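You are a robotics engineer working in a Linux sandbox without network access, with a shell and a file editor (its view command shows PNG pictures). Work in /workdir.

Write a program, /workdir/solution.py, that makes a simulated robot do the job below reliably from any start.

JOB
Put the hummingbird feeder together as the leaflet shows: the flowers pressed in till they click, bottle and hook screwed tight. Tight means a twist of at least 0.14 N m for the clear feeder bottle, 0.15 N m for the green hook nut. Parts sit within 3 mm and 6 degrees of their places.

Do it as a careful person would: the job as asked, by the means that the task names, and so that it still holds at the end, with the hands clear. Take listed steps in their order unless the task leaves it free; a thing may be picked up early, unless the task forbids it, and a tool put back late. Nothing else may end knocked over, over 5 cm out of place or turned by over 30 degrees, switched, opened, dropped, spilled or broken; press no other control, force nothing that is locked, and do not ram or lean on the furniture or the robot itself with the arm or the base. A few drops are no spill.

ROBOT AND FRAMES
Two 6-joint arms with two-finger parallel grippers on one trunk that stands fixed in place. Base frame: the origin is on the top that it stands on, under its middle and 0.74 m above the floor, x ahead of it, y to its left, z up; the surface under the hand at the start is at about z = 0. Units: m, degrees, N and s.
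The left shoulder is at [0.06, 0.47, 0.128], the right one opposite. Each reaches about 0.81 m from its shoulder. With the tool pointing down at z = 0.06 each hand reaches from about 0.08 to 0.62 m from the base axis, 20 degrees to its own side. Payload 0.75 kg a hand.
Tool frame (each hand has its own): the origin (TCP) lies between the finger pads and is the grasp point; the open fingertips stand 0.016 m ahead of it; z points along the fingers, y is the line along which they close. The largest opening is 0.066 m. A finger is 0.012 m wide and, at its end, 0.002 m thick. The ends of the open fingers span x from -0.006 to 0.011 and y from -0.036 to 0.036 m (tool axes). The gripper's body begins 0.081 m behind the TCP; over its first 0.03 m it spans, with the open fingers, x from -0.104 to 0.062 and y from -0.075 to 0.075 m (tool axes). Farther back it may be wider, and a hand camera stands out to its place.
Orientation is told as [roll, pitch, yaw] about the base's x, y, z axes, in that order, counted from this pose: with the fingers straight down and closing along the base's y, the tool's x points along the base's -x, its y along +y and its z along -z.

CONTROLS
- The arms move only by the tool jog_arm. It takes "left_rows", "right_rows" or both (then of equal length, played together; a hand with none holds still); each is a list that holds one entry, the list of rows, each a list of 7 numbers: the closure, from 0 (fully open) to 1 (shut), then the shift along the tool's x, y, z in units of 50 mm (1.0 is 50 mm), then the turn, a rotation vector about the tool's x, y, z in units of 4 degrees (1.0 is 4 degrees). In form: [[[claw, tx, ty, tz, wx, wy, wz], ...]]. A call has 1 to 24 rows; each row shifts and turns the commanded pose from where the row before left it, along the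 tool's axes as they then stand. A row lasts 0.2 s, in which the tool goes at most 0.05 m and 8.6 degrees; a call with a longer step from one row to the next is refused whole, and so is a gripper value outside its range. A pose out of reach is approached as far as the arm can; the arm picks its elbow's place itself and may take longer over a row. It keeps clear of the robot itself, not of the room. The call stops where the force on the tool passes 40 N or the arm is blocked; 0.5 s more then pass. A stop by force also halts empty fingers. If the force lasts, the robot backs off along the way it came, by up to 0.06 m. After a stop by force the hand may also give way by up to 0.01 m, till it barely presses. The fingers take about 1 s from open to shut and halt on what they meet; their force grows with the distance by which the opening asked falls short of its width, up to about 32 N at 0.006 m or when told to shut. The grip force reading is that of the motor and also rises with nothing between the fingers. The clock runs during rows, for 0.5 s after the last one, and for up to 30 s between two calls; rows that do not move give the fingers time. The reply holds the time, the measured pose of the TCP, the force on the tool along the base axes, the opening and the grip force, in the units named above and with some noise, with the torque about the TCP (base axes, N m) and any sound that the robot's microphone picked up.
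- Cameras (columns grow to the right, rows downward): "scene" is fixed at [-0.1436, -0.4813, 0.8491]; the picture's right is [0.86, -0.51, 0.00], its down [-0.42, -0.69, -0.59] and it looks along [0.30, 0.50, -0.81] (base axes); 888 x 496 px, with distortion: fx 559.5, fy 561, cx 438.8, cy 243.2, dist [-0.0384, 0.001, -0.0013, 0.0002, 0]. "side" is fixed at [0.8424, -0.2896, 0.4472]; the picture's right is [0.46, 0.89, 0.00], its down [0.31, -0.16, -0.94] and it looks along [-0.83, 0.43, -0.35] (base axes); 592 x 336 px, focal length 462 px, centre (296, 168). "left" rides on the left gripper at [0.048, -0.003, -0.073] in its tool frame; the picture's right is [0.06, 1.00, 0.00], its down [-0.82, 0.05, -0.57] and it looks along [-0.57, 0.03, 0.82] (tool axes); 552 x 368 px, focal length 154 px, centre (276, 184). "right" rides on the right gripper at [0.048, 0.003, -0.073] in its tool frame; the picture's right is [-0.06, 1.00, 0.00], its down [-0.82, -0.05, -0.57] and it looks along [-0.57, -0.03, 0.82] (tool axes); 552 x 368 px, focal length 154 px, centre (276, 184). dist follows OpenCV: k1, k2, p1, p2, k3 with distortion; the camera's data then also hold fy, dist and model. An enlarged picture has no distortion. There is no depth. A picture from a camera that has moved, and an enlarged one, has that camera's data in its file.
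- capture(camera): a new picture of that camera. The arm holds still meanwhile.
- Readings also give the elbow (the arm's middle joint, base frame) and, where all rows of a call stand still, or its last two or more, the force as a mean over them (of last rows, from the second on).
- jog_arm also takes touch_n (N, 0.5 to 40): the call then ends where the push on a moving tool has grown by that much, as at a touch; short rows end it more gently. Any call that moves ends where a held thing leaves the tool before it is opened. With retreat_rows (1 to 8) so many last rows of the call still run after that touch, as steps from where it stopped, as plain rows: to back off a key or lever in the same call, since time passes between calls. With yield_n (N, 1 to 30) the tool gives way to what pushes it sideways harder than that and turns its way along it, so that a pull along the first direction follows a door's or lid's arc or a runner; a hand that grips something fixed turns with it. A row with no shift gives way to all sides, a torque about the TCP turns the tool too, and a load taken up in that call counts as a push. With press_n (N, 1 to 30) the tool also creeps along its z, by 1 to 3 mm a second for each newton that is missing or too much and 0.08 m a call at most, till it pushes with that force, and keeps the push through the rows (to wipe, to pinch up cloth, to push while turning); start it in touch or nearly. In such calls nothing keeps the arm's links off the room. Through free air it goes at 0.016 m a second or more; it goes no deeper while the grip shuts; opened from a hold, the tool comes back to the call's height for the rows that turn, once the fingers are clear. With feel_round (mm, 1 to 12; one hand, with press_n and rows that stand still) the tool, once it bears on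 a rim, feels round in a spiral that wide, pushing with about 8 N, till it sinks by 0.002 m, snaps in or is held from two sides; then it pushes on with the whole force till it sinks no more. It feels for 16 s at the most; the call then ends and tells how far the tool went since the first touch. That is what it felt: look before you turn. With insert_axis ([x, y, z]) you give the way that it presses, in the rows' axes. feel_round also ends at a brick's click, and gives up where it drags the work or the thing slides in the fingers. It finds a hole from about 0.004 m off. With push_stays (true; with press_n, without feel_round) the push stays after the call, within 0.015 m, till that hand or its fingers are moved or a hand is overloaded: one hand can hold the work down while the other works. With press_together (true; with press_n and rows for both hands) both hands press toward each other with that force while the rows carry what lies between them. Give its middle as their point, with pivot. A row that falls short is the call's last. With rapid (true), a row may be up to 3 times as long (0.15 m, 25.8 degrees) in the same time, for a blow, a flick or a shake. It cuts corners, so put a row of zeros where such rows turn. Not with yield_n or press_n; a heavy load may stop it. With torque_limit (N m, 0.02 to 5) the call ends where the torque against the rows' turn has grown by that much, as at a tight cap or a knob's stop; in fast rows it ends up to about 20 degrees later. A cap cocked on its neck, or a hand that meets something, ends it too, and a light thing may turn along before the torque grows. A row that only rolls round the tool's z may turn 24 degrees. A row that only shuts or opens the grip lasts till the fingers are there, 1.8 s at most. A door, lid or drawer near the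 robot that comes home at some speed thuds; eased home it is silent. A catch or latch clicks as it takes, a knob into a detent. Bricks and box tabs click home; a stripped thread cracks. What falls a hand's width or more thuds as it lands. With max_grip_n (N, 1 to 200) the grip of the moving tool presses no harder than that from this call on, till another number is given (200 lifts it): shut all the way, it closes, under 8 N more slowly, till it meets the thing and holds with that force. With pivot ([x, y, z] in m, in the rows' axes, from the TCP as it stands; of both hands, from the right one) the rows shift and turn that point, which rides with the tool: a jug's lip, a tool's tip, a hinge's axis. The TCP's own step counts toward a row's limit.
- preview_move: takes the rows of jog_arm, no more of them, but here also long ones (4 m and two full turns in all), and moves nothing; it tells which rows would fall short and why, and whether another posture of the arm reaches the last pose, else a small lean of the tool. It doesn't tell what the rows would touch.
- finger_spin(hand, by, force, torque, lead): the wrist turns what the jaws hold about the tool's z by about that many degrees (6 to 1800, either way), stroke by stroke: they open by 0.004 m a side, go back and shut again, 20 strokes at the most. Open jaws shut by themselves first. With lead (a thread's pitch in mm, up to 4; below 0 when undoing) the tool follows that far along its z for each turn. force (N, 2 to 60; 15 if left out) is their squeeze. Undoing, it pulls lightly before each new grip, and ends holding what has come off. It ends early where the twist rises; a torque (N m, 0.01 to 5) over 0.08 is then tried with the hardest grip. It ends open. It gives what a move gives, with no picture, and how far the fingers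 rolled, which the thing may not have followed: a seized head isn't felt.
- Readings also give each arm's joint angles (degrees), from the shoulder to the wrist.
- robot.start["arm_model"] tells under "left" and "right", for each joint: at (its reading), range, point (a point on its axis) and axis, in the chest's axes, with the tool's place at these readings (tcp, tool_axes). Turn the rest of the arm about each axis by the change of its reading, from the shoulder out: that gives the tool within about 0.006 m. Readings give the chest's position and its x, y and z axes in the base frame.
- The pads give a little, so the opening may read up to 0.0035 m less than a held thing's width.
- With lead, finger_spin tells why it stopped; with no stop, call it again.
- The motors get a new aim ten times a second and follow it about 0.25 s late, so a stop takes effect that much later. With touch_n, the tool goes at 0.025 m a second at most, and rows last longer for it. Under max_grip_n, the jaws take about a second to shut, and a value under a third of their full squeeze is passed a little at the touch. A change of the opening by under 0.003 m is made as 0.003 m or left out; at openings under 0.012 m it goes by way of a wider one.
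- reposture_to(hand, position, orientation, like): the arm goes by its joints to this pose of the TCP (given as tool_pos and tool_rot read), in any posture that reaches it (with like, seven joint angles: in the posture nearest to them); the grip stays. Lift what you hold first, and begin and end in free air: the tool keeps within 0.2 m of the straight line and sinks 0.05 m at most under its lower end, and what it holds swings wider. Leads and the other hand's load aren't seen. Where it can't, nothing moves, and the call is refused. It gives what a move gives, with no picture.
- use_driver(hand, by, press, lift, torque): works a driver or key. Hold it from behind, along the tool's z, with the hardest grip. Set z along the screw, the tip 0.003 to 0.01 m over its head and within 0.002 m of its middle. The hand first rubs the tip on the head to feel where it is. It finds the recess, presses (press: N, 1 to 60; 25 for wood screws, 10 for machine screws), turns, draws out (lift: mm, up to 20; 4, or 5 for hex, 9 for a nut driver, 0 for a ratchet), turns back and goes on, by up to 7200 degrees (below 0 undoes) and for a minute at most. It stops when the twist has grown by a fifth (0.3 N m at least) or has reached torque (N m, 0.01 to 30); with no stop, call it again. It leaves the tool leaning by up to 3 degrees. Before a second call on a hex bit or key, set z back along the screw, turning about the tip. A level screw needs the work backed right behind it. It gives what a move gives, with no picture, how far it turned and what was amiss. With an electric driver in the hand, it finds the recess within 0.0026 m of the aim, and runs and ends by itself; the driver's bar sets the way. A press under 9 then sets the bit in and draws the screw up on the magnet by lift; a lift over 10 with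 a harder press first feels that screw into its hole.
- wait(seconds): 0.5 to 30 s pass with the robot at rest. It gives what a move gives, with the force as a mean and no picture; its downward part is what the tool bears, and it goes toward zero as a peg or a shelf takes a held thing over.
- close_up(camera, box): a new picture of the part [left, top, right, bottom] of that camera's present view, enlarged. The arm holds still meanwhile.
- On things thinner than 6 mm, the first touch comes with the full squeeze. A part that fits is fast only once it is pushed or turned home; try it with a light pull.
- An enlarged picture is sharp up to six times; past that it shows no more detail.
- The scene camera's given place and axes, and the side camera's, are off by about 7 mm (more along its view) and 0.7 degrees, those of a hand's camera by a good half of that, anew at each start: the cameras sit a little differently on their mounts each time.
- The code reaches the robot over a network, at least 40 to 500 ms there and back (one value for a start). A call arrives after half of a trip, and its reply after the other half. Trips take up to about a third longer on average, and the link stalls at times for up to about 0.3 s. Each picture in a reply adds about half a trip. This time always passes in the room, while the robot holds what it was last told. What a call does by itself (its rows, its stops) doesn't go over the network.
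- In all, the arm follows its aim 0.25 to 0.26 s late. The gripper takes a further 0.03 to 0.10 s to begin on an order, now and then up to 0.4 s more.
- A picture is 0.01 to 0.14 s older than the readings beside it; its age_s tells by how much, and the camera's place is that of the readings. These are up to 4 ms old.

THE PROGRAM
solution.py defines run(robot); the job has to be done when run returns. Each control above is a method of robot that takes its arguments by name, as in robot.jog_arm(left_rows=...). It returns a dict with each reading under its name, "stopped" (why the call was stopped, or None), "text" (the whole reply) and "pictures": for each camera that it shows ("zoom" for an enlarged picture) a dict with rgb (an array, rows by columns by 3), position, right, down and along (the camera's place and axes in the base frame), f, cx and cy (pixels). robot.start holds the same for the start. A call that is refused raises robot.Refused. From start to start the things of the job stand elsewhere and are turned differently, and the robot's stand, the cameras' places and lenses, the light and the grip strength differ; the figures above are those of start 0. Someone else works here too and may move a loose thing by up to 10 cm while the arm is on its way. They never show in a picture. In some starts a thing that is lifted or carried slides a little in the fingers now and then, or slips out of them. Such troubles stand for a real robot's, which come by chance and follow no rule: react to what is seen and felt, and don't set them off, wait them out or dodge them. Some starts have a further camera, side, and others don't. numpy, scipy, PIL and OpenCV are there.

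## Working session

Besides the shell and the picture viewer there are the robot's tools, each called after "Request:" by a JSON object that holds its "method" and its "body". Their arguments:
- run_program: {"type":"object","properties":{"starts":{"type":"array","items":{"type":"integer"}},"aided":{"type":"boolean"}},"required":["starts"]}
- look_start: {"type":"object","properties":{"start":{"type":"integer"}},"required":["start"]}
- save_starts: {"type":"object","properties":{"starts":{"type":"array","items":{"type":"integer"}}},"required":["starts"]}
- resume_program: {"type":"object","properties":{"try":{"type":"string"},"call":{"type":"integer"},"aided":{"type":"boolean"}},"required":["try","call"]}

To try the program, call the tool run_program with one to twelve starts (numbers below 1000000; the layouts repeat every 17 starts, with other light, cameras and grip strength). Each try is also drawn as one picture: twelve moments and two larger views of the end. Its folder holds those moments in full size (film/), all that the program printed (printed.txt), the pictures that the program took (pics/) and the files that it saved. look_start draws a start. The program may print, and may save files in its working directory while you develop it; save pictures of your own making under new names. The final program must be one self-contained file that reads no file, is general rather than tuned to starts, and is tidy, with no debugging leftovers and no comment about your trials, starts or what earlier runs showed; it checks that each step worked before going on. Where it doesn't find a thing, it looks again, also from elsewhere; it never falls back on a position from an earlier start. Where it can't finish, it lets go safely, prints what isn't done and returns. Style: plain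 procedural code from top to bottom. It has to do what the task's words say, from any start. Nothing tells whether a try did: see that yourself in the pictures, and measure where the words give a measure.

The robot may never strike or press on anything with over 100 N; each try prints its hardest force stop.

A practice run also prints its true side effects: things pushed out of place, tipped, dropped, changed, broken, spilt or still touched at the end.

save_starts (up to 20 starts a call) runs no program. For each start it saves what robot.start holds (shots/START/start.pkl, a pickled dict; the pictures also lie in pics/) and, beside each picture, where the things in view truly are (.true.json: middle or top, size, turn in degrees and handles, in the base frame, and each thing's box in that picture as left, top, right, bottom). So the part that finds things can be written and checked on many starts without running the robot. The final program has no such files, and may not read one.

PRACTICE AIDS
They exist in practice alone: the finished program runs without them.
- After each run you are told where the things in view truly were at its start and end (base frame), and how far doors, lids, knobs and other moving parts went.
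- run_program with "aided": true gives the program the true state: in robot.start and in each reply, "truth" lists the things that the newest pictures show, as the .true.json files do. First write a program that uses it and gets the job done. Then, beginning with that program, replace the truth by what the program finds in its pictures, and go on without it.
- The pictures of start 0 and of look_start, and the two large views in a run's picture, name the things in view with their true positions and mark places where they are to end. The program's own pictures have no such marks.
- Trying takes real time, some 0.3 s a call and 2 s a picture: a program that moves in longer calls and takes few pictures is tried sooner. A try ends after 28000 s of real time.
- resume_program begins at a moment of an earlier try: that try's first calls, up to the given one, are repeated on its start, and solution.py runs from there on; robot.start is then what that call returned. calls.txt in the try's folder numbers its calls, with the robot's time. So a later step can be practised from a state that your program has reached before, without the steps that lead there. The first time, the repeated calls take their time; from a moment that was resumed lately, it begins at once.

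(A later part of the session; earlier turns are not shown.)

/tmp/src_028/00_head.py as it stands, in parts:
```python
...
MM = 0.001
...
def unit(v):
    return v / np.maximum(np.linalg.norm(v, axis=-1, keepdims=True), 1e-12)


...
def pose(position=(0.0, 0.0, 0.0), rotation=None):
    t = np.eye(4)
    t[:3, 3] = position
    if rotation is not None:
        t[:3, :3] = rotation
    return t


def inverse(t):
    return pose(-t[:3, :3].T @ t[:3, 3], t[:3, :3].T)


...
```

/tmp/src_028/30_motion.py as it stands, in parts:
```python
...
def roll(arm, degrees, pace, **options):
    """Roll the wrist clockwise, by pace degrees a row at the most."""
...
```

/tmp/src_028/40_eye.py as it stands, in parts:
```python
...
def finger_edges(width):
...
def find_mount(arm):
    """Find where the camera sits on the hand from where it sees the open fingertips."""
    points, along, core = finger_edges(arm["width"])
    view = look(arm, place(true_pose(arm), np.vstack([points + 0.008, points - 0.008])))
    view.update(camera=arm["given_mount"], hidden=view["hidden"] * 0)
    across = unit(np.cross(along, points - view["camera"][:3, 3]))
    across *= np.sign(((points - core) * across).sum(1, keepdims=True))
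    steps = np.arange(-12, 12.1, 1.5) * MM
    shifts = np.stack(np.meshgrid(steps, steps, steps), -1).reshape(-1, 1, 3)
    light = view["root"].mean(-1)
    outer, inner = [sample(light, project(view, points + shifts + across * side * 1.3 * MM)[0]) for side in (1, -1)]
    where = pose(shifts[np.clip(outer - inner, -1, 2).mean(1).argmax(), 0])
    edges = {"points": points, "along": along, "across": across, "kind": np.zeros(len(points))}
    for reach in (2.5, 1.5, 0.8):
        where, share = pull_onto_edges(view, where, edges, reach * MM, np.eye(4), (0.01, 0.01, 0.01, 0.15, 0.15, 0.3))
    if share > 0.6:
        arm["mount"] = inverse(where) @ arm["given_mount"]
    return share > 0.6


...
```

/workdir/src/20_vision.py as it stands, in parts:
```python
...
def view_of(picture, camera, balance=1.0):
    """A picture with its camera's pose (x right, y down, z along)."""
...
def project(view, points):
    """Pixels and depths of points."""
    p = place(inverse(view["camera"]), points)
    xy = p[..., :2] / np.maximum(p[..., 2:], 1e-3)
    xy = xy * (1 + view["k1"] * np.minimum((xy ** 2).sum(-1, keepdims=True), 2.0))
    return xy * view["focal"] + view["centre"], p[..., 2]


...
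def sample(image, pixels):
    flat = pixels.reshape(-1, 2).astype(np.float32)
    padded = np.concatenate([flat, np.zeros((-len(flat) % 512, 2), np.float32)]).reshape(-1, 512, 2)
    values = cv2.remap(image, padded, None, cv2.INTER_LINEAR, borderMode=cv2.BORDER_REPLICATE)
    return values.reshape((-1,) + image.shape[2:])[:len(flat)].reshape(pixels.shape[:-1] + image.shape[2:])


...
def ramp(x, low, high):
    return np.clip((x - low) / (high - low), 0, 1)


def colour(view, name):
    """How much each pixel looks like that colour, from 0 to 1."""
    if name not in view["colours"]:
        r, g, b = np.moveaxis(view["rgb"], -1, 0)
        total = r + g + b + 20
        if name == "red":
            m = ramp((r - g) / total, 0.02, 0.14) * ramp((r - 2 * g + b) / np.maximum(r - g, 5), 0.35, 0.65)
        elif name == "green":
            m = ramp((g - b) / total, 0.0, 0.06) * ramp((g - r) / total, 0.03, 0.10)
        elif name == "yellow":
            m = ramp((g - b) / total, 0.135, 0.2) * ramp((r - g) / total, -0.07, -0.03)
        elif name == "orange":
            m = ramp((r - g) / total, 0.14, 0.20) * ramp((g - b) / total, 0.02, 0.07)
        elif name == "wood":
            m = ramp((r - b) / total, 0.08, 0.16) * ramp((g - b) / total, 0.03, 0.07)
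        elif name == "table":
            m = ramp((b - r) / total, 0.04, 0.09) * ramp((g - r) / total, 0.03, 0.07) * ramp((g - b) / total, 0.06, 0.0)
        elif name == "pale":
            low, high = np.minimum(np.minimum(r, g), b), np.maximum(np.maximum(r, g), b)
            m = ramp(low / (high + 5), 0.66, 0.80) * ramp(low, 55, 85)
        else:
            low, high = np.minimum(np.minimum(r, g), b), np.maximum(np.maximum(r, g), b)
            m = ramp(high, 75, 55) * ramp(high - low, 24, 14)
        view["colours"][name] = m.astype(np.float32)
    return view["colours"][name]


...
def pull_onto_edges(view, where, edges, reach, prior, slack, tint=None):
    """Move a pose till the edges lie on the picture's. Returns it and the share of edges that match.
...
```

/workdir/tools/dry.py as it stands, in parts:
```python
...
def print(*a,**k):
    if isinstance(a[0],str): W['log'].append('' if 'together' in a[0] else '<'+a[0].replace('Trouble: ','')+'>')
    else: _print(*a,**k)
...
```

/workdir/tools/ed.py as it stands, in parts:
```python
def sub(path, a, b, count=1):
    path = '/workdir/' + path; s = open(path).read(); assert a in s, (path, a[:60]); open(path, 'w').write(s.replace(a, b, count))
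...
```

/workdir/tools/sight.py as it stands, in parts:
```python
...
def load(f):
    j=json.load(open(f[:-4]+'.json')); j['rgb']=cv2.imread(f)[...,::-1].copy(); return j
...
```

```bash
cd /workdir && cat src/70_steps.py
```

```text
# ---------------------------------------------------------------- the leaflet's steps

RING_SEAT, FLOWER_DEPTH, BOTTLE_SEAT, ROOF_SEAT, NUT_SEAT = 6 * MM, 8 * MM, 27.7 * MM, 141.7 * MM, 175.5 * MM
COLLAR_TOP, STUD_TIP = 40 * MM, 187.7 * MM


def note_loose(cell, arm):
    """Note that the held part is on the feeder now, and where, so that it is not lifted again."""
    cell["loose"] = inverse(cell["at"]["dish"]) @ held_parts(arm)[0][1]


def see_loose(cell, arm, shape):
    """Look at the part that was let go on the feeder. Returns its pose in the dish's frame."""
    cell["loose"] = inspect(cell, arm, shape, upright(cell["loose"]))
    if cell["loose"] is None:
        cell["at"][shape["name"]] = pose(cell["at"]["dish"][:3, 3])
        raise Trouble(f"the {shape['name']} is not on the feeder")
    return cell["loose"]


def confirm(cell, arm, shape, position):
    """Count the part that was let go on the feeder as fitted, if it is seen to sit at that position."""
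    found = see_loose(cell, arm, shape)
    if size(found[:3, 3] - position) > 2.2 * MM or tilt_of(found) > 4.5:
        if shape is RING:
            cell["at"]["ring"], cell["loose"] = cell["at"]["dish"] @ found, None
        raise Trouble(f"the {shape['name']} is not down in its place")
    add_to_feeder(cell, shape, pose(position, spin(yaw_of(found))))


def put_ring(cell):
    if cell["loose"] is None:
        holds = [(0.0, pose(bearing(a) * 0.079 + UP * MM, tilted(a + side, 0)) @ pose(-PAD))
                 for a in range(15, 360, 30) for side in (90, -90)]
        arm = fetch(cell, RING, holds)
        seat = carry_over(cell, arm, [(0.0, pose(UP * RING_SEAT, spin(90 * k))) for k in range(4)], 0.055)
        line_up(cell, arm, seat, [0.036, 0.024], 1.0 * MM)
        cell["loose"] = seat
        touch_down(arm, line_up(cell, arm, seat, [0.011, 0.004], 1.0 * MM)[2])
        ease_off(arm, true_pose(arm))
        let_go(arm, 0.014, 0.06)
    confirm(cell, cell["arms"][cell["working"]], RING, UP * RING_SEAT)


def press_till_click(arm, forces):
    """Press harder and harder till a click is heard."""
    stance = true_pose(arm)
    for force in forces:
        if "snap" not in arm["heard"]:
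            bear_down(arm, stance, force, 1)
    ease_off(arm, stance)


def press_flower(cell, arm):
    """Press the flower that stands in its socket home with the shut fingertips."""
    holds = [tip_hold(0.023, yaw, 0) for yaw in range(0, 360, 30)]
    where = upright(cell["at"]["dish"] @ cell["loose"])
    hold = holds[easiest(arm, [(0.0, where @ hold) for hold in holds], 0.0, obstacles(cell), 0.02)]
    travel(cell, arm, shifted(where @ hold, UP * 0.012), LOW)
    goal = upright(cell["at"]["dish"] @ see_loose(cell, arm, FLOWER)) @ hold
    set_opening(arm, 0.0)
    move(arm, goal, step=0.008)
    trim(arm, goal, PAD, 1.2 * MM, 2 * MM)
    touch_down(arm, 0.009)
    press_till_click(arm, (10, 15, 20, 24, 27, 30, 32, 32))
    rise(arm, 0.03)
    set_opening(arm, GRIPS["flower"][0])


def put_flower(cell):
    position = SOCKETS[len(cell["fitted"]) - 1] - UP * FLOWER_DEPTH
    if cell["loose"] is None:
        holds = [(0.12 * abs(lean), tip_hold(9.8 * MM, yaw, lean))
                 for yaw in range(18, 360, 36) for lean in (0, 10, -10, 20, -20)]
        arm = fetch(cell, FLOWER, holds)
        arm["heard"] = ""
        if len(cell["fitted"]) < 4:
            cell["at"]["flower"] = arm["taken_at"]
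        seat = carry_over(cell, arm, [(0.0, pose(position, spin(yaw))) for yaw in range(0, 360, 15)], 0.03)
        off = enter(cell, arm, seat, FLOWER_DEPTH, 0.8 * MM)
        note_loose(cell, arm)
        cell["loose"][:3, 3] = position
        touch_down(arm, off[2])
        press_till_click(arm, (9, 9, 14, 16))
        let_go(arm, 0.036, 0.03)
    arm = cell["arms"][cell["working"]]
    if "snap" not in arm["heard"] or see_loose(cell, arm, FLOWER)[2, 3] > position[2] + 2 * MM:
        arm["heard"] = ""
        press_flower(cell, arm)
    if "snap" not in arm["heard"]:
        press_flower(cell, arm)
    confirm(cell, arm, FLOWER, position)


def grip_loose(cell, shape, height):
    """Grip the part that is loose on the feeder along its axis. Returns the arm."""
    arm = cell["arms"][cell["working"]]
    if not arm["held"]:
        found = see_loose(cell, arm, shape)
        arm["held"] = (shape, inverse(true_pose(arm)) @ cell["at"]["dish"] @ found)
    regrip(arm, height)
    return arm


def put_bottle(cell):
    seat = pose(UP * BOTTLE_SEAT)
    if cell["loose"] is None:
        arm = fetch(cell, BOTTLE, BOTTLE_HOLDS)
        carry_over(cell, arm, [(0.0, seat @ pose(rotation=spin(yaw))) for yaw in range(0, 360, 15)], 0.035)
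        off = enter(cell, arm, seat, COLLAR_TOP - BOTTLE_SEAT, 0.9 * MM)
        note_loose(cell, arm)
        touch_down(arm, off[2] - 4 * MM)
        ease_off(arm, true_pose(arm))
    arm = grip_loose(cell, BOTTLE, BOTTLE_GRIP)
    check_both(cell, arm, seat)
    run_down(cell, arm, seat, BOTTLE_GRIP, 14)
    if roll_room(arm) < 70:
        regrip(arm, BOTTLE_GRIP, -180)
    if not tighten(arm, 18):
        raise Trouble("the bottle did not get tight")
    cell["loose"] = seat
    let_go(arm, FULL_OPENING, 0.08)
    confirm(cell, arm, BOTTLE, seat[:3, 3])


def stud_tip(cell, arm, drift=0.0):
    """Where the tip of the fitted bottle's stud is, as seen from here and put right by the drift of this view."""
    where = shifted(upright(cell["at"]["dish"]) @ pose(UP * BOTTLE_SEAT), -drift)
    view = look(arm, extent(BOTTLE, where, 0.012)[BOTTLE["edges"][::3, 2] > 0.08])
    found, share = where, 0.0
    for aside in [np.zeros(3)] + [bearing(angle) * radius for radius in (0.006, 0.012) for angle in range(0, 360, 45)]:
        if share < 0.68:
            again = fit(BOTTLE, shifted(where, aside), view, (5, 2.5, 1.5, 1), (0.01, 0.01, 2 * MM, 0.4, 0.4, 1.0), held_parts(arm))
            found, share = max((found, share), again, key=lambda entry: entry[1])
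    if share < 0.55:
        raise Trouble("the bottle is no longer where it stood")
    return place(found, UP * (STUD_TIP - BOTTLE_SEAT)) + drift


def rehearse_roof(cell, arm):
    """The roof will hide the stud, so learn with the empty hand how a look from beside differs from one from above."""
    dish = upright(find(cell, cell["feeder"], arm))
    over = dish @ pose(UP * (STUD_TIP + 8 * MM))
    ways = [(yaw, lean) for yaw in range(0, 360, 20) for lean in (0, 12, 24, -12, -24, 36)]
    choices = [(0.1 * abs(lean), over @ tip_hold(22.5 * MM, yaw, lean)) for yaw, lean in ways]
    k = easiest(arm, choices, 0.04, obstacles(cell), 0.01)
    above, lean = choices[k][1], ways[k][1]
    choices = []
    for aside in [bearing(angle) * 0.11 for angle in range(0, 360, 30)]:
        view = {**arm["wide"], "camera": shifted(above, aside) @ arm["mount"]}
        seen = outline(BOTTLE, dish @ pose(UP * BOTTLE_SEAT), view, [(ROOF, shifted(over, aside))])
        near_trunk = max(0.0, 0.11 - size(over[:2, 3] + aside[:2])) / MM
        choices.append((near_trunk - 0.1 * np.sum(seen["points"][:, 2] > 0.1), shifted(above, aside)))
    beside = choices[easiest(arm, choices, 0.04, obstacles(cell))][1]
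    set_opening(arm, GRIPS["roof"][0])
    travel(cell, arm, shifted(above, -UP * 0.022), HIGH)
    follow_part(cell, arm, cell["feeder"])
    tip = stud_tip(cell, arm)
    move(arm, above)
    move(arm, beside)
    return {"lean": lean, "beside": beside, "offsets": arm["offsets"], "drift": tip - stud_tip(cell, arm)}


def lower_roof(cell):
    """Take the roof and let it down over the stud."""
    if holder(cell, "roof"):
        put_aside(cell, call_up(cell, holder(cell, "roof")))
    make_room(cell)
    arm = nearest_arm(cell, cell["at"]["roof"][:3, 3])
    rehearsal = rehearse_roof(cell, arm)
    find(cell, ROOF, arm)
    take(cell, call_up(cell, arm), ROOF, [(0.0, tip_hold(22.5 * MM, yaw, rehearsal["lean"])) for yaw in range(0, 360, 20)])
    arm["offsets"] = rehearsal["offsets"]
    travel(cell, arm, rehearsal["beside"], LOW)
    tip = stud_tip(cell, arm, rehearsal["drift"])
    cell["at"]["dish"], cell["seat"] = pose(tip - UP * STUD_TIP, spin(yaw_of(cell["at"]["dish"]))), pose(UP * ROOF_SEAT)
    for k, aside in enumerate([np.zeros(3)] + [bearing(120 * k + 60 * (k // 3)) * 1.7 * MM for k in range(6)]):
        check_held(arm)
        mouth = place(arm["held"][1], UP * 17 * MM)
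        straightened = swing(held_parts(arm)[0][1][:3, 2], UP) @ true_pose(arm)[:3, :3]
        goal = pose(tip + aside - arc_drift(arm, tip) + UP * 4 * MM, straightened) @ pose(-mouth)
        if k == 0:
            move(arm, shifted(goal, UP * 0.021))
            move(arm, goal, step=0.012)
        trim(arm, goal, mouth, 0.7 * MM, 1.6 * MM, tries=8)
        touch_down(arm, place(true_pose(arm), mouth)[2] - tip[2] + 7 * MM)
        if place(true_pose(arm), mouth)[2] < tip[2] - 4 * MM:
            break
        sink(arm, -6 * MM)
    else:
        raise Trouble("the roof did not go onto the stud")
    move(arm, shifted(true_pose(arm), UP * (ROOF_SEAT + 6 * MM - held_parts(arm)[0][1][2, 3])), step=0.004)
    touch_down(arm, held_parts(arm)[0][1][2, 3] - ROOF_SEAT + 2 * MM)
    ease_off(arm, true_pose(arm))
    cell["loose"] = cell["seat"]
    let_go(arm, GRIPS["roof"][0], 0.03)


def put_roof(cell):
    if cell["loose"] is None:
        lower_roof(cell)
    arm, where = cell["arms"][cell["working"]], cell["at"]["dish"] @ pose(UP * ROOF_SEAT)
    for _ in range(3):
        found, share = fit(ROOF, where, look(arm, extent(ROOF, where)), (6, 3, 1.5, 1), (5 * MM, 5 * MM, 5 * MM, 4, 4, 1))
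        if share > GOOD_FIT["roof"] and abs(found[2, 3] - where[2, 3]) < 3 * MM and tilt_of(found) < 5:
            add_to_feeder(cell, ROOF, pose(UP * ROOF_SEAT))
            return
        rise(arm, 0.015)
    cell["at"]["roof"], cell["loose"] = pose(where[:3, 3] * [1, 1, 0]), None
    raise Trouble("the roof does not rest on the bottle")


def put_nut(cell):
    seat = pose(UP * NUT_SEAT)
    if cell["loose"] is None:
        arm = fetch(cell, NUT, axial_holds(NUT_GRIP, [a + b for a in (0, 180) for b in range(-45, 46, 15)]))
        carry_over(cell, arm, with_room_to_roll(cell, arm, NUT_SEAT), 0.025)
        off = enter(cell, arm, seat, STUD_TIP - NUT_SEAT, 0.8 * MM)
        note_loose(cell, arm)
        touch_down(arm, off[2] - 5 * MM)
    else:
        arm = grip_loose(cell, NUT, NUT_GRIP)
    run_down(cell, arm, seat, NUT_GRIP, 11)
    across = wrap(heading(true_pose(arm)[:3, 0]) - yaw_of(held_parts(arm)[0][1]), 180)
    regrip(arm, HOOK_GRIP, across - 180 * (roll_room(arm) - across < 90), 2 * MM)
    tight = tighten(arm, 24)
    note_loose(cell, arm)
    cell["loose"][:3, 3] = seat[:3, 3]
    let_go(arm, GRIPS["nut"][0], 0.02)
    if not tight:
        raise Trouble("the nut did not get tight")
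    confirm(cell, arm, NUT, seat[:3, 3])


# ---------------------------------------------------------------- the job

STEPS = ([("ring", put_ring)] + [("flower", put_flower)] * 4
         + [("bottle", put_bottle), ("roof", put_roof), ("nut", put_nut)])


def set_up(cell):
    """Get the arms out of the cameras' way, the outer one first, and learn how their own cameras sit and see."""
    for arm in sorted(cell["arms"].values(), key=lambda arm: -arm["read"][1, 3] * np.sign(arm["points"][1, 1])):
        move(arm, within_reach(arm, shifted(true_pose(arm), UP * max(0.0, 0.3 - arm["read"][2, 3]))), rest=0)
        park(cell, arm)
        arm["balance"] = balance_of(cell["robot"].capture(camera=arm["hand"])["pictures"][arm["hand"]])
        if not any(find_mount(arm) for _ in range(3)):
            print(f"The {arm['hand']} camera does not show its fingertips clearly.")


def survey(cell):
    """Find the parts, and how far forward and back they stand."""
    set_up(cell)
    pictures = fixed_pictures(cell)
    for shape in (DISH, RING, ROOF, FLOWER, NUT, BOTTLE):
        points = sightings(cell, shape, pictures)
        if shape is BOTTLE and "flower" in cell["at"]:
            board = cell["at"]["flower"][:3, 3]
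            points = [point for point in points if size(point - board) < 0.17] + [board]
        if points:
            cell["at"][shape["name"]] = pose(points[0])
    ends = [where[0, 3] + way * (breadth(cell, name) + 0.02) for name, where in cell["at"].items() for way in (-1, 1)]
    cell["span"] = (min(ends + [-0.05]), max(ends + [0.28]))
    for shape in (BOTTLE, RING, ROOF, NUT, DISH):
        if shape["name"] not in cell["at"] or shape["name"] in ("bottle", "nut", "dish"):
            find(cell, shape, cell["arms"].get(cell["working"]))
    cell["surveyed"] = True
    make_room(cell)


def get_clear(cell):
    """Draw the working hand back. It lets go of a part that is on the feeder already, and notes where one fell."""
    arm = cell["arms"].get(cell["working"])
    if not arm:
        return
    jog(arm, still(arm, 2))
    if arm["held"] and arm["width"] < arm["held_width"] - 3 * MM and cell["loose"] is None:
        shape, where = held_parts(arm)[0]
        if cell["seat"] is not None and size((cell["at"]["dish"] @ cell["seat"] - where)[:2, 3]) < 0.012:
            cell["loose"] = cell["seat"]
        else:
            cell["at"][shape["name"]] = pose(where[:3, 3] * [1, 1, 0])
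        let_go(arm, GRIPS[shape["name"]][0], 0.02)
    elif arm["held"] and cell["loose"] is not None:
        ease_off(arm, true_pose(arm))
        note_loose(cell, arm)
        let_go(arm, GRIPS[arm["held"][0]["name"]][0], GRIPS[arm["held"][0]["name"]][2])
    elif cell["loose"] is None:
        if not arm["held"]:
            set_opening(arm, max(arm["width"], 0.03))
        rise(arm, 0.04)
    cell["seat"] = None


def recover(cell, wanted):
    """After a failure: get clear, see where the feeder is, and put down any part but the wanted one."""
    get_clear(cell)
    if holder(cell, "dish"):
        put_down(cell, holder(cell, "dish"), holder(cell, "dish")["taken_at"][:3, 3] * [1, 1, 0])
    if cell["surveyed"] and cell["loose"] is None:
        arm = cell["arms"].get(cell["working"])
        find(cell, cell["feeder"], arm if arm and not arm["held"] else None)
    for arm in cell["arms"].values():
        if arm["held"] and arm["held"][0]["name"] != wanted:
            put_aside(cell, call_up(cell, arm))


def leave(cell):
    """Put down whatever a hand still holds, and take the hands away."""
    if len(cell["fitted"]) < len(STEPS):
        get_clear(cell)
    for arm in cell["arms"].values():
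        if arm["held"]:
            put_aside(cell, call_up(cell, arm))
    if cell["working"]:
        rise(cell["arms"][cell["working"]], 0.03)
        park(cell, cell["arms"][cell["working"]])


def succeeds(action, cell, *details):
    try:
        action(cell, *details)
        return True
    except (Trouble, cell["robot"].Refused) as trouble:
        print(f"Trouble: {trouble}.")
        return False


def assemble(cell):
    while len(cell["fitted"]) < len(STEPS) and cell["failures"] < 6:
        name, step = STEPS[len(cell["fitted"])] if cell["surveyed"] else (None, survey)
        worked = (cell["failures"] == 0 or succeeds(recover, cell, name)) and succeeds(step, cell)
        cell["failures"] = 0 if worked else cell["failures"] + 1
        for arm in cell["arms"].values():
            arm["leeway"] = 1.5 * cell["failures"]
    for _ in range(3):
        if succeeds(leave, cell):
            break
    left = [name for name, _ in STEPS[len(cell["fitted"]):]]
    print("Not fitted: " + ", ".join(left) + "." if left else "The feeder is put together.")


def run(robot):
    assemble({"robot": robot, "arms": {hand: new_arm(robot, hand) for hand in HANDS}, "working": None, "surveyed": False,
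              "at": {}, "fitted": [], "loose": None, "seat": None, "failures": 0, "feeder": DISH, "span": (-0.5, 0.8),
              "bare": np.zeros(MAP.shape[:2], bool)})
```

```bash
cd /workdir && cat tools/dev.py | head -40; cat tools/debug.py | head -150; ls runs | wc -l; ls runs | tail -30 | tr '\n' ' '
```

```text
import pickle,json,glob,sys,os
for _f in sorted(glob.glob('/workdir/src/[0-9]*.py')): exec(compile(open(_f).read(),_f,'exec'))
np.set_printoptions(precision=2,suppress=True,linewidth=200)
def draw(shape,where,view,img=None,col=(255,255,255),others=(),k=1.5):
    if img is None: img=cv2.resize(np.clip(view['rgb'],0,255).astype(np.uint8),None,fx=k,fy=k,interpolation=cv2.INTER_CUBIC)
    e=outline(shape,where,view,others); px=project(view,place(where,e['points']))[0]
    for q,sd,kd in zip(px,e['side'],e['kind']): cv2.circle(img,(int((q[0]+.5)*k),int((q[1]+.5)*k)),1,(0,255,255) if sd else (0,0,255) if kd else col,-1)
    return img
def sheet(ims,path,cols=3,w=600):
    ims=[cv2.resize(i,(w,int(w*2/3))) if abs(i.shape[1]/i.shape[0]-1.5)<.02 else np.vstack([cv2.resize(i,(w,int(w*i.shape[0]/i.shape[1]))),np.zeros((int(w*2/3)-int(w*i.shape[0]/i.shape[1]),w,3),np.uint8)]) for i in ims]
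    while len(ims)%cols: ims.append(ims[0]*0)
    cv2.imwrite(path,np.vstack([np.hstack(ims[i:i+cols]) for i in range(0,len(ims),cols)])[...,::-1])
SH={'dish':DISH,'ring':RING,'flower':FLOWER,'bottle':BOTTLE,'roof':ROOF,'nut':NUT}
def kind_of(name):
    for k in ('dish','ring','flower','bottle','roof','nut'):
        if k in name and 'board' not in name and 'leaflet' not in name: return k
def truth_of(s):
    T=[]
    for f in sorted(glob.glob(f'/workdir/shots/{s}/pics/*.true.json')):
        j=json.load(open(f))
        for t in (j if isinstance(j,list) else j.get('things',j)):
            if not any(t['name']==u['name'] and size(np.array(t['centre'])-u['centre'])<.005 for u in T): T.append(t)
    return T


# ======== DEV WRAPPER (not part of the final program)
import pickle as _pk, traceback as _tb, re as _re, sys as _sys
np.set_printoptions(precision=1, suppress=True, linewidth=200)
_S = {'n': 0, 'call': 0, 'views': [], 'fits': [], 'truth': {}, 'log': [], 't': 0.0}
def _say(*a):
    _S['log'].append(f"[{_S['call']} {_S['t']:.0f}s] " + ' '.join(str(x) for x in a))
def _track(T):
    K = _S.setdefault('known', {})
    for t in T:
        c = np.array(t['centre']); old = K.setdefault(t['name'], [])
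        if not any(size(c - o) < .006 for o in old):
            _say('   TRUTH', t['name'], c * 1e3, 'yaw', t.get('yaw'), 'tilt', t.get('tilt'))
            if 'flower' in t['name']: old.append(c)
            else: old[:] = [c]
class _Robot:
    def __init__(s, r): s._r = r; s.start = r.start; s.Refused = r.Refused
    def __getattr__(s, k):
        f = getattr(s._r, k)
        def g(**kw):
            r = f(**kw); _S['call'] += 1; _S['t'] = r.get('clock', _S['t'])
            if r.get('truth'): _S['truth'] = r['truth']; _track(r['truth'])
            opts = {a: b for a, b in kw.items() if not a.endswith('_rows') and a not in ('camera', 'box', 'insert_axis')}
            txt = r.get('text', '')
            extra = [l for l in txt.split('\n') if not _re.match(r'\s*(clock|left|right|chest)[ _:]', l) and l.strip()]
            if k not in ('capture', 'close_up') and (set(opts) - {'max_grip_n'} or r.get('stopped') or 'sound' in txt.lower() or 'heard' in txt.lower()):
                h = kw.get('hand') or ('left' if 'left_rows' in kw else 'right')
                _say('  CALL', k, opts, 'stopped:', r.get('stopped'), 'F', r.get(h + '_ft_force'), 'M', r.get(h + '_moment'), 'w', r.get(h + '_width'), '|', ' / '.join(extra)[:400])
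            for l in txt.split('\n'):
                if 'out of reach' in l: _say('  SHORT', l[:6], l[l.find(':'):][:150])
            _S['last'] = r
            return r
        return g
_look, _fit, _level, _check, _trim, _find_mount, _run = look, fit, level, check_both, trim, find_mount, run
def look(arm, around=None):
    v = _look(arm, around); _S['n'] += 1; v['n'] = _S['n']
    _S['views'].append(dict(n=_S['n'], call=_S['call'], hand=arm['hand'], pic=_S['last']['pictures'].get('zoom') or _S['last']['pictures'][arm['hand']], camera=v['camera'], balance=arm['balance'],
        hidden=np.packbits(v['hidden'] > .5), mount=arm['mount'], width=arm['width'], truth=_S['last'].get('truth'), fits=[], by=_sys._getframe(1).f_code.co_name))
    return v
def fit(shape, where, view, reaches, slack, others=(), prior=None, by_colour=False):
    w, sh = _fit(shape, where, view, reaches, slack, others, prior, by_colour)
    if 'n' in view and not by_colour and reaches[-1] <= 1:
        _S['views'][view['n'] - 1]['fits'].append((shape['name'], where, w, sh, [(s['name'], t) for s, t in others], slack, {k: v for k, v in shape.items() if k != 'guide'} if shape['name'] == 'dish' else None))
        d = difference(where if prior is None else prior, w)
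        _say(f"v{view['n']} fit {shape['name']} {sh:.2f} moved", d[:3] * 1e3, np.degrees(d[3:]), 'at', w[:3, 3] * 1e3, f'tilt {angle_between(w[:3,2],UP):.1f}')
    return w, sh
def level(arm, shape, where, height):
    w = _level(arm, shape, where, height)
    if w is where: _say('   GATED', shape['name'], where[:3, 3] * 1e3, f'tilt {tilt_of(where):.1f}')
    return w
def check_both(cell, arm, seat):
    off = _check(cell, arm, seat); _say('   OFF', off * 1e3, f"rel tilt {angle_between(held_parts(arm)[0][1][:3,2], cell['at']['dish'][:3,2]):.1f}", 'offsets', np.degrees(arm['offsets'])); return off
def trim(arm, goal, point=(0.0, 0.0, TIP), *a, **k):
    c = _S['call']; e0 = place(goal, point) - place(true_pose(arm), point); ok = _trim(arm, goal, point, *a, **k)
    _say('   trim', ok, _S['call'] - c, e0 * 1e3, '->', (place(goal, point) - place(true_pose(arm), point)) * 1e3); return ok
def find_mount(arm):
    ok = _find_mount(arm); _say('mount', arm['hand'], ok, difference(arm['given_mount'], arm['mount'])[:3] * 1e3); return ok
_inspect = inspect
def inspect(cell, arm, shape, seat):
    f = _inspect(cell, arm, shape, seat); _say('   INSPECT', shape['name'], None if f is None else ((f[:3, 3] - seat[:3, 3]) * 1e3, round(angle_between(f[:3, 2], UP), 1))); return f
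def _freeze(cell, name=None, args=()):
    c = {k: v for k, v in cell.items() if k not in ('robot', 'arms', 'feeder', 'fitted')}
    c['fitted'] = [(s['name'], t) for s, t in cell['fitted']]
    c['arms'] = {h: {k: ((v[0]['name'], v[1]) if k == 'held' and v else v) for k, v in a.items() if k != 'robot'} for h, a in cell['arms'].items()}
    c['side'] = 'side' in cell['robot'].start['pictures']
    c['_entry'] = (name, [('arm', x['hand']) if isinstance(x, dict) and 'hand' in x else ('shape', x['name']) if isinstance(x, dict) else ('v', x) for x in args])
    _pk.dump(c, open(f"ck_{_S['call']}.pkl", 'wb'))
def _thaw(robot, path):
    c = _pk.load(open(path, 'rb')); c['robot'] = robot; c.setdefault('surveyed', True); c.setdefault('failures', 0); c.setdefault('seat', None); [a.setdefault('leeway', 0.0) for a in c['arms'].values()]; c.setdefault('loose', None); c.setdefault('span', (-0.07, 0.31)); c.setdefault('working', 'right'); c.setdefault('bare', np.ones(MAP.shape[:2], bool)); f, c['fitted'], c['feeder'] = c['fitted'], [], DISH
    robot.start = {**robot.start, 'pictures': {k: None for k in ('scene', 'side')[:1 + c['side']]}}
    for n, t in f: add_to_feeder(c, SHAPES[n], t)
    for a in c['arms'].values():
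        a['robot'] = robot
        if a['held']: a['held'] = (SHAPES[a['held'][0]], a['held'][1])
    return c
def _named(name):
    f = globals()[name]
    def g(*a, **k):
        _say('==', name, *[x['name'] if 'name' in x else x.get('hand', '') for x in a if isinstance(x, dict)])
        if name.startswith('put_') and name not in ('put_down', 'put_aside'): _freeze(a[0])
        elif name in ('screw_nut',): _freeze(a[0], name, a[1:])
        try: return f(*a, **k)
        except Trouble as e: _say('!! TROUBLE in', name, e); raise
    globals()[name] = g
_follow = follow; _S['follow'] = []
def follow(arm, path, **o):
    q, p = arm['joints'], arm['play']; _S['aims'] = None; r = _follow(arm, path, **o)
    _S['follow'].append(dict(call=_S['call'], t=_S['t'], by=_sys._getframe(1).f_code.co_name, hand=arm['hand'], q=q, play=p, asked=path[-1] - q, cmd=_S['aims'][-1] - q - p, went=arm['joints'] - q, J=chain(arm, q)[1], F=arm['force']))
    if arm['force'][2] > 5: _say('   TOUCHED', _sys._getframe(1).f_code.co_name, _sys._getframe(3).f_code.co_name, arm['force'])
    return r
_drive = drive
def drive(arm, aims, rest=2, **o):
    _S['aims'] = aims; return _drive(arm, aims, rest, **o)
_shift_aim, _roll = shift_aim, roll
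def _f(v, n=2): return ' '.join(f'{x:.{n}f}' for x in v)
def _report(what, arm, p, q):
    tau = -chain(arm, arm['joints'])[1].T @ np.r_[arm['force'], arm['moment']]
    _say(f'   {what} went', _f((true_pose(arm)[:3, 3] - p[:3, 3]) * 1e3, 1), f'tilt {angle_between(true_pose(arm)[:3,2], p[:3,2]):.1f}', 'F', _f(arm['force'], 0), f"Mz {arm['moment'][2]:.2f} | play", _f(np.degrees(arm['play'])), '| tau', _f(tau), f"w {arm['width']*1e3:.1f}")
def shift_aim(arm, change):
    p = true_pose(arm); q = arm['joints']; r = _shift_aim(arm, change); _report('sink:' + _sys._getframe(1).f_code.co_name[:4], arm, p, q); return r
def roll(arm, degrees, pace, **o):
    p = true_pose(arm); q = arm['joints']; r = _roll(arm, degrees, pace, **o); _report(f'sink:ROLL {degrees:.0f}/{np.degrees(arm["joints"]-q)[5]:.0f} {"STOP" if r["stopped"] else ""}', arm, p, q); return r
for _n in list(globals()):
    if _n.startswith('put_') or _n in ('get_clear', 'find_to_take', 'stand_up', 'measure_fallen') or _n in ('find', 'take', 'carry_over', 'let_go', 'look_from_above', 'screw_nut', 'move_nut', 'move_feeder', 'recover', 'press_flower', 'tighten', 'regrip', 'rehearse_roof'): _named(_n)
STEPS = [(n, globals()[f.__name__]) for n, f in STEPS]
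_measure_held = measure_held
def measure_held(arm, view, *a):
    h = arm['held'][1]; ok = _measure_held(arm, view, *a); d = difference(h, arm['held'][1])
    if not ok or size(d[:3]) > 2.5 * MM or size(d[3:] - h[:3, 2] * (d[3:] @ h[:3, 2])) > .06: _say('   SLIDE', arm['held'][0]['name'], ok, d[:3] * 1e3, np.degrees(d[3:]), f"w {arm['width']*1e3:.1f}", _sys._getframe(2).f_code.co_name)
    return ok
def run(robot):
    try:
        if '_RESUME' in globals():
            _S['call'] = int(_re.findall(r'ck_(\d+)', _RESUME)[0]); cell = _thaw(_Robot(robot), _RESUME); name, args = cell.pop('_entry', (None, ()))
            if name: globals()[name](cell, *[cell['arms'][x] if k == 'arm' else SHAPES[x] if k == 'shape' else x for k, x in args])
            assemble(cell)
        else: _run(_Robot(robot))
    except SystemExit: pass
    except Exception: _say(_tb.format_exc()); print(_tb.format_exc()[-600:])
    finally:
        open('log.txt', 'w').write('\n'.join(_S['log']) + '\n'); _pk.dump(_S['views'], open('views.pkl', 'wb')); _pk.dump(_S['follow'], open('follow.pkl', 'wb'))
        print('calls', _S['call'], 'views', _S['n'], 'clock', _S['t'])

66
021_start11 021_start12 021_start13 021_start16 021_start17 021_start18 021_start19 021_start20 021_start21 021_start22 021_start9 022_start21 023_start21 024_start17 025_start17 026_start17 027_start17 028_start17 029_start23 029_start24 029_start25 029_start26 029_start27 029_start28 029_start29 029_start30 029_start31 029_start32 029_start33 029_start38 
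```

```bash
cd /workdir && cat > /tmp/t8.py <<'EOF'
exec(open('/workdir/tools/dev.py').read())
M=[]
for f in sorted(glob.glob('/workdir/runs/02[19]_*/views.pkl')):
    V=pickle.load(open(f,'rb'))
    for e in V[:8]:
        if e.get('by')=='find_mount': M.append((f.split('/')[-2],{k:e[k] for k in ('pic','mount','balance','width','hand')}))
pickle.dump(M,open('/tmp/mounts.pkl','wb')); print(len(M))
EOF
python3 /tmp/t8.py
cat > /tmp/t9.py <<'EOF'
exec(open('/workdir/tools/dev.py').read())
import time
M=pickle.load(open('/tmp/mounts.pkl','rb'))
def fm(e,count):
    view=view_of(e['pic'],e['mount'],e['balance']); points, along, core = finger_edges(e['width'])
    across = unit(np.cross(along, points - view["camera"][:3, 3])); across *= np.sign(((points - core) * across).sum(1, keepdims=True))
    steps = np.arange(-12, 12.1, 1.5) * MM; shifts = np.stack(np.meshgrid(steps, steps, steps), -1).reshape(-1, 1, 3); light = view["root"].mean(-1)
    outer, inner = [sample(light, project(view, points + shifts + across * side * 1.3 * MM)[0]) for side in (1, -1)]
    sc=np.clip(outer - inner, -1, 2).mean(1)
    edges = {"points": points, "along": along, "across": across, "kind": np.zeros(len(points))}
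    out=[]
    for _ in range(count):
        s=shifts[sc.argmax(),0]; m=sc.max(); sc[np.linalg.norm(shifts[:,0]-s,axis=1)<4*MM]=-9
        where=pose(s)
        for reach in (2.5, 1.5, 0.8): where, share = pull_onto_edges(view, where, edges, reach * MM, np.eye(4), (0.01, 0.01, 0.01, 0.15, 0.15, 0.3))
        out.append((round(share,2),round(float(m),2),(where[:3,3]*1e3).round(1)))
    return out
for n,e in M:
    o=fm(e,8); k=int(np.argmax([x[0] for x in o]))
    print(n,e['hand'][0],o[0],'' if k==0 else ('BEST',k,o[k]))
EOF
python3 /tmp/t9.py
```

```text
50
021_start10 r (1.0, 2.0, array([-0.6, -4.4, -0.9])) 
021_start10 l (1.0, 1.89, array([ 4.4, -2.1,  0.9])) 
021_start11 r (0.98, 2.0, array([ 6.7, -4.4, -5.6])) 
021_start11 l (1.0, 1.98, array([-0.9, -3.7, -4.9])) 
021_start12 r (1.0, 2.0, array([-1.9,  0.3,  0.2])) 
021_start12 l (0.98, 1.92, array([-4.2,  4.1,  5.9])) 
021_start13 r (1.0, 2.0, array([-0. ,  1.1, -1.8])) 
021_start13 l (1.0, 2.0, array([3.4, 1.4, 3.2])) 
021_start16 r (1.0, 2.0, array([-1.5, -3.6,  1.5])) 
021_start16 l (1.0, 2.0, array([-4.1,  0.7,  0.6])) 
021_start17 r (1.0, 2.0, array([1.1, 2.6, 0.6])) 
021_start17 l (1.0, 1.94, array([-1.4, -1.5, -1.7])) 
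021_start18 l (1.0, 1.9, array([ 1.9,  1.1, -1.4])) 
021_start18 r (1.0, 2.0, array([ 2.6, -0.9,  1.4])) 
021_start19 r (1.0, 2.0, array([-3.5,  2.4,  3. ])) 
021_start19 l (0.99, 2.0, array([-1.9, -0.2, -4.8])) 
021_start20 r (1.0, 2.0, array([0.4, 1.4, 3.8])) 
021_start20 l (0.99, 1.85, array([ 4.2,  1.6, -4.3])) 
021_start21 r (1.0, 2.0, array([-3.6, -0.3,  3.1])) 
021_start21 l (1.0, 1.9, array([ 3.9,  0. , -2.6])) 
021_start22 r (1.0, 2.0, array([-2. , -1.8, -2. ])) 
021_start22 l (1.0, 1.99, array([ 1.1,  2.6, -2.3])) 
021_start9 r (1.0, 2.0, array([ 0.3, -3.6, -2.4])) 
021_start9 l (0.99, 1.94, array([-1.3,  0.1,  3. ])) 
029_start23 r (0.99, 1.91, array([ 2.9,  2. , -4.9])) 
029_start23 l (0.99, 2.0, array([ 6.4, -5.1, -4.8])) 
029_start24 r (1.0, 2.0, array([-4.1,  0.2, -0.1])) 
029_start24 l (1.0, 1.97, array([ 3.8,  1.8, -2.5])) 
029_start25 r (1.0, 2.0, array([-1.2, -2.2, -2.6])) 
029_start25 l (0.57, 1.61, array([  1. ,   0.1, -11.3])) ('BEST', 1, (1.0, 1.57, array([-2.1,  3.1, -4.4])))
029_start25 l (0.56, 1.6, array([  1. ,   0.1, -11.3])) ('BEST', 1, (1.0, 1.56, array([-2.1,  3.1, -4.4])))
029_start25 l (0.56, 1.59, array([  1. ,   0.1, -11.3])) ('BEST', 1, (1.0, 1.56, array([-2.1,  3.1, -4.4])))
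029_start26 r (1.0, 2.0, array([ 0. , -0.5,  2.6])) 
029_start26 l (1.0, 1.94, array([-0.5, -1. ,  2.4])) 
029_start27 r (0.88, 2.0, array([-0.7, -4.4,  2.6])) 
029_start27 l (0.98, 1.94, array([-1.2,  6.9,  8.6])) 
029_start28 r (1.0, 2.0, array([ 0.3, -6. ,  2.9])) 
029_start28 l (0.99, 1.96, array([-0.3, -2.7,  5.6])) 
029_start29 r (1.0, 2.0, array([-0.5, -1. ,  1.9])) 
029_start29 l (0.99, 1.83, array([-2.2,  1.6, -2.4])) 
029_start30 r (1.0, 2.0, array([ 1.2,  0.1, -2.9])) 
029_start30 l (1.0, 1.95, array([0.9, 2.8, 0.1])) 
029_start31 r (1.0, 2.0, array([0.4, 1.5, 0.7])) 
029_start31 l (0.96, 1.84, array([4.4, 3.6, 1.2])) 
029_start32 r (1.0, 2.0, array([0.5, 3.5, 0.4])) 
029_start32 l (1.0, 1.89, array([ 2.7,  0.6, -1.5])) 
029_start33 r (1.0, 2.0, array([ 0.5, -1.2,  1.1])) 
029_start33 l (0.89, 2.0, array([-0.3,  0.9, -4.2])) 
029_start38 r (1.0, 2.0, array([-4.6,  0.3, 10.1])) 
029_start38 l (0.96, 1.85, array([ 1. , -0.5, -4.1])) 
```

```bash
cd /workdir && cat tools/ed.py && python3 - <<'EOF'
exec(open('tools/ed.py').read())
sub('src/40_eye.py','''    where = pose(shifts[np.clip(outer - inner, -1, 2).mean(1).argmax(), 0])
    edges = {"points": points, "along": along, "across": across, "kind": np.zeros(len(points))}
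    for reach in (2.5, 1.5, 0.8):
        where, share = pull_onto_edges(view, where, edges, reach * MM, np.eye(4), (0.01, 0.01, 0.01, 0.15, 0.15, 0.3))
    if share > 0.6:
        arm["mount"] = inverse(where) @ arm["given_mount"]
    return share > 0.6
''','''    contrast, fits = np.clip(outer - inner, -1, 2).mean(1), []
    edges = {"points": points, "along": along, "across": across, "kind": np.zeros(len(points))}
    for _ in range(6):
        where = pose(shifts[contrast.argmax(), 0])
        contrast[np.linalg.norm(shifts[:, 0] - where[:3, 3], axis=1) < 4 * MM] = -1
        for reach in (2.5, 1.5, 0.8):
            where, share = pull_onto_edges(view, where, edges, reach * MM, np.eye(4), (0.01, 0.01, 0.01, 0.15, 0.15, 0.3))
        fits.append((where, share))
    where, share = max(fits, key=lambda entry: entry[1])
    if share > 0.72:
        arm["mount"] = inverse(where) @ arm["given_mount"]
    return share > 0.72
''')
sub('src/70_steps.py','''        if not any(find_mount(arm) for _ in range(3)):
            print(f"The {arm['hand']} camera does not show its fingertips clearly.")
''','''        for degrees in (30, -60, 30):
            if find_mount(arm):
                break
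            roll(arm, degrees, 8)
        else:
            print(f"The {arm['hand']} camera does not show its fingertips clearly.")
''')
EOF
cat tools/build.sh tools/dryall.sh; grep -n '"orange"\|"dark"' src/*.py
```

```text
def sub(path, a, b, count=1):
    path = '/workdir/' + path; s = open(path).read(); assert a in s, (path, a[:60]); open(path, 'w').write(s.replace(a, b, count))
def between(path, a, b, new):
    path = '/workdir/' + path; s = open(path).read(); i = s.index(a); j = s.index(b, i + 1) if b else len(s); open(path, 'w').write(s[:i] + new + s[j:])
#!/bin/bash
# usage: tools/build.sh [extra files...]  (src/*.py + extras -> solution.py)
cd /workdir; cat src/[0-9]*.py "$@" > solution.py; python3 -m py_compile solution.py && echo built $(wc -l < solution.py)
#!/bin/bash
# usage: dryall.sh from to
cd /workdir; a=$1; b=$2; m=$(( (a+b)/2 ))
OMP_NUM_THREADS=1 python3 tools/dry.py $(seq $a $m) > /tmp/d1.txt 2>&1 &
OMP_NUM_THREADS=1 python3 tools/dry.py $(seq $((m+1)) $b) > /tmp/d2.txt 2>&1; wait; cat /tmp/d1.txt /tmp/d2.txt
src/20_vision.py:74:        elif name == "orange":
```

```bash
cd /workdir && python3 - <<'EOF'
exec(open('tools/ed.py').read())
sub('src/20_vision.py','''        elif name == "orange":
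            m = ramp((r - g) / total, 0.14, 0.20) * ramp((g - b) / total, 0.02, 0.07)
''','')
sub('src/20_vision.py','''        elif name == "pale":
            low, high = np.minimum(np.minimum(r, g), b), np.maximum(np.maximum(r, g), b)
            m = ramp(low / (high + 5), 0.66, 0.80) * ramp(low, 55, 85)
        else:
            low, high = np.minimum(np.minimum(r, g), b), np.maximum(np.maximum(r, g), b)
            m = ramp(high, 75, 55) * ramp(high - low, 24, 14)
''','''        else:
            low, high = view["rgb"].min(-1), view["rgb"].max(-1)
            m = ramp(low / (high + 5), 0.66, 0.80) * ramp(low, 55, 85)
''')
sub('src/20_vision.py','''    """How much each pixel looks like that colour, from 0 to 1."""''','''    """How much each pixel looks like that colour (red, green, yellow, wood, table or pale), from 0 to 1."""''')
EOF
tools/build.sh && python3 - <<'EOF'
import ast,re,collections
s=open('/workdir/solution.py').read(); t=ast.parse(s)
names=collections.Counter(n.id for n in ast.walk(t) if isinstance(n,ast.Name) and isinstance(n.ctx,ast.Load))
top=[]
for n in t.body:
    if isinstance(n,(ast.FunctionDef,ast.ClassDef)): top.append(n.name)
    elif isinstance(n,ast.Assign):
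        top+= [x.id for tg in n.targets for x in ast.walk(tg) if isinstance(x,ast.Name)]
print('unused',[n for n in top if not names[n]])
for f in t.body:
    if isinstance(f,ast.FunctionDef):
        loads={n.id for n in ast.walk(f) if isinstance(n,ast.Name) and isinstance(n.ctx,ast.Load)}
        un=[a.arg for a in f.args.args if a.arg not in loads]+[n.id for n in ast.walk(f) if isinstance(n,ast.Name) and isinstance(n.ctx,ast.Store) and n.id not in loads and n.id!='_']
        sh=[n.id for n in ast.walk(f) if isinstance(n,ast.Name) and isinstance(n.ctx,ast.Store) and n.id in top]+[a.arg for a in f.args.args if a.arg in top]
        if un or sh: print(f.name,'unused',un,'shadow',set(sh))
L=s.split('\n'); print(len(L),'lines; >120:',sum(len(l)>120 for l in L),'max',max(map(len,L)))
EOF
```

```text
built 1965
unused ['at_height', 'ELBOW', 'run']
straight_path unused [] shadow {'roll'}
level unused [] shadow {'rise'}
posture unused [] shadow {'roll'}
sightings unused ['merit'] shadow set()
1966 lines; >120: 34 max 133
```

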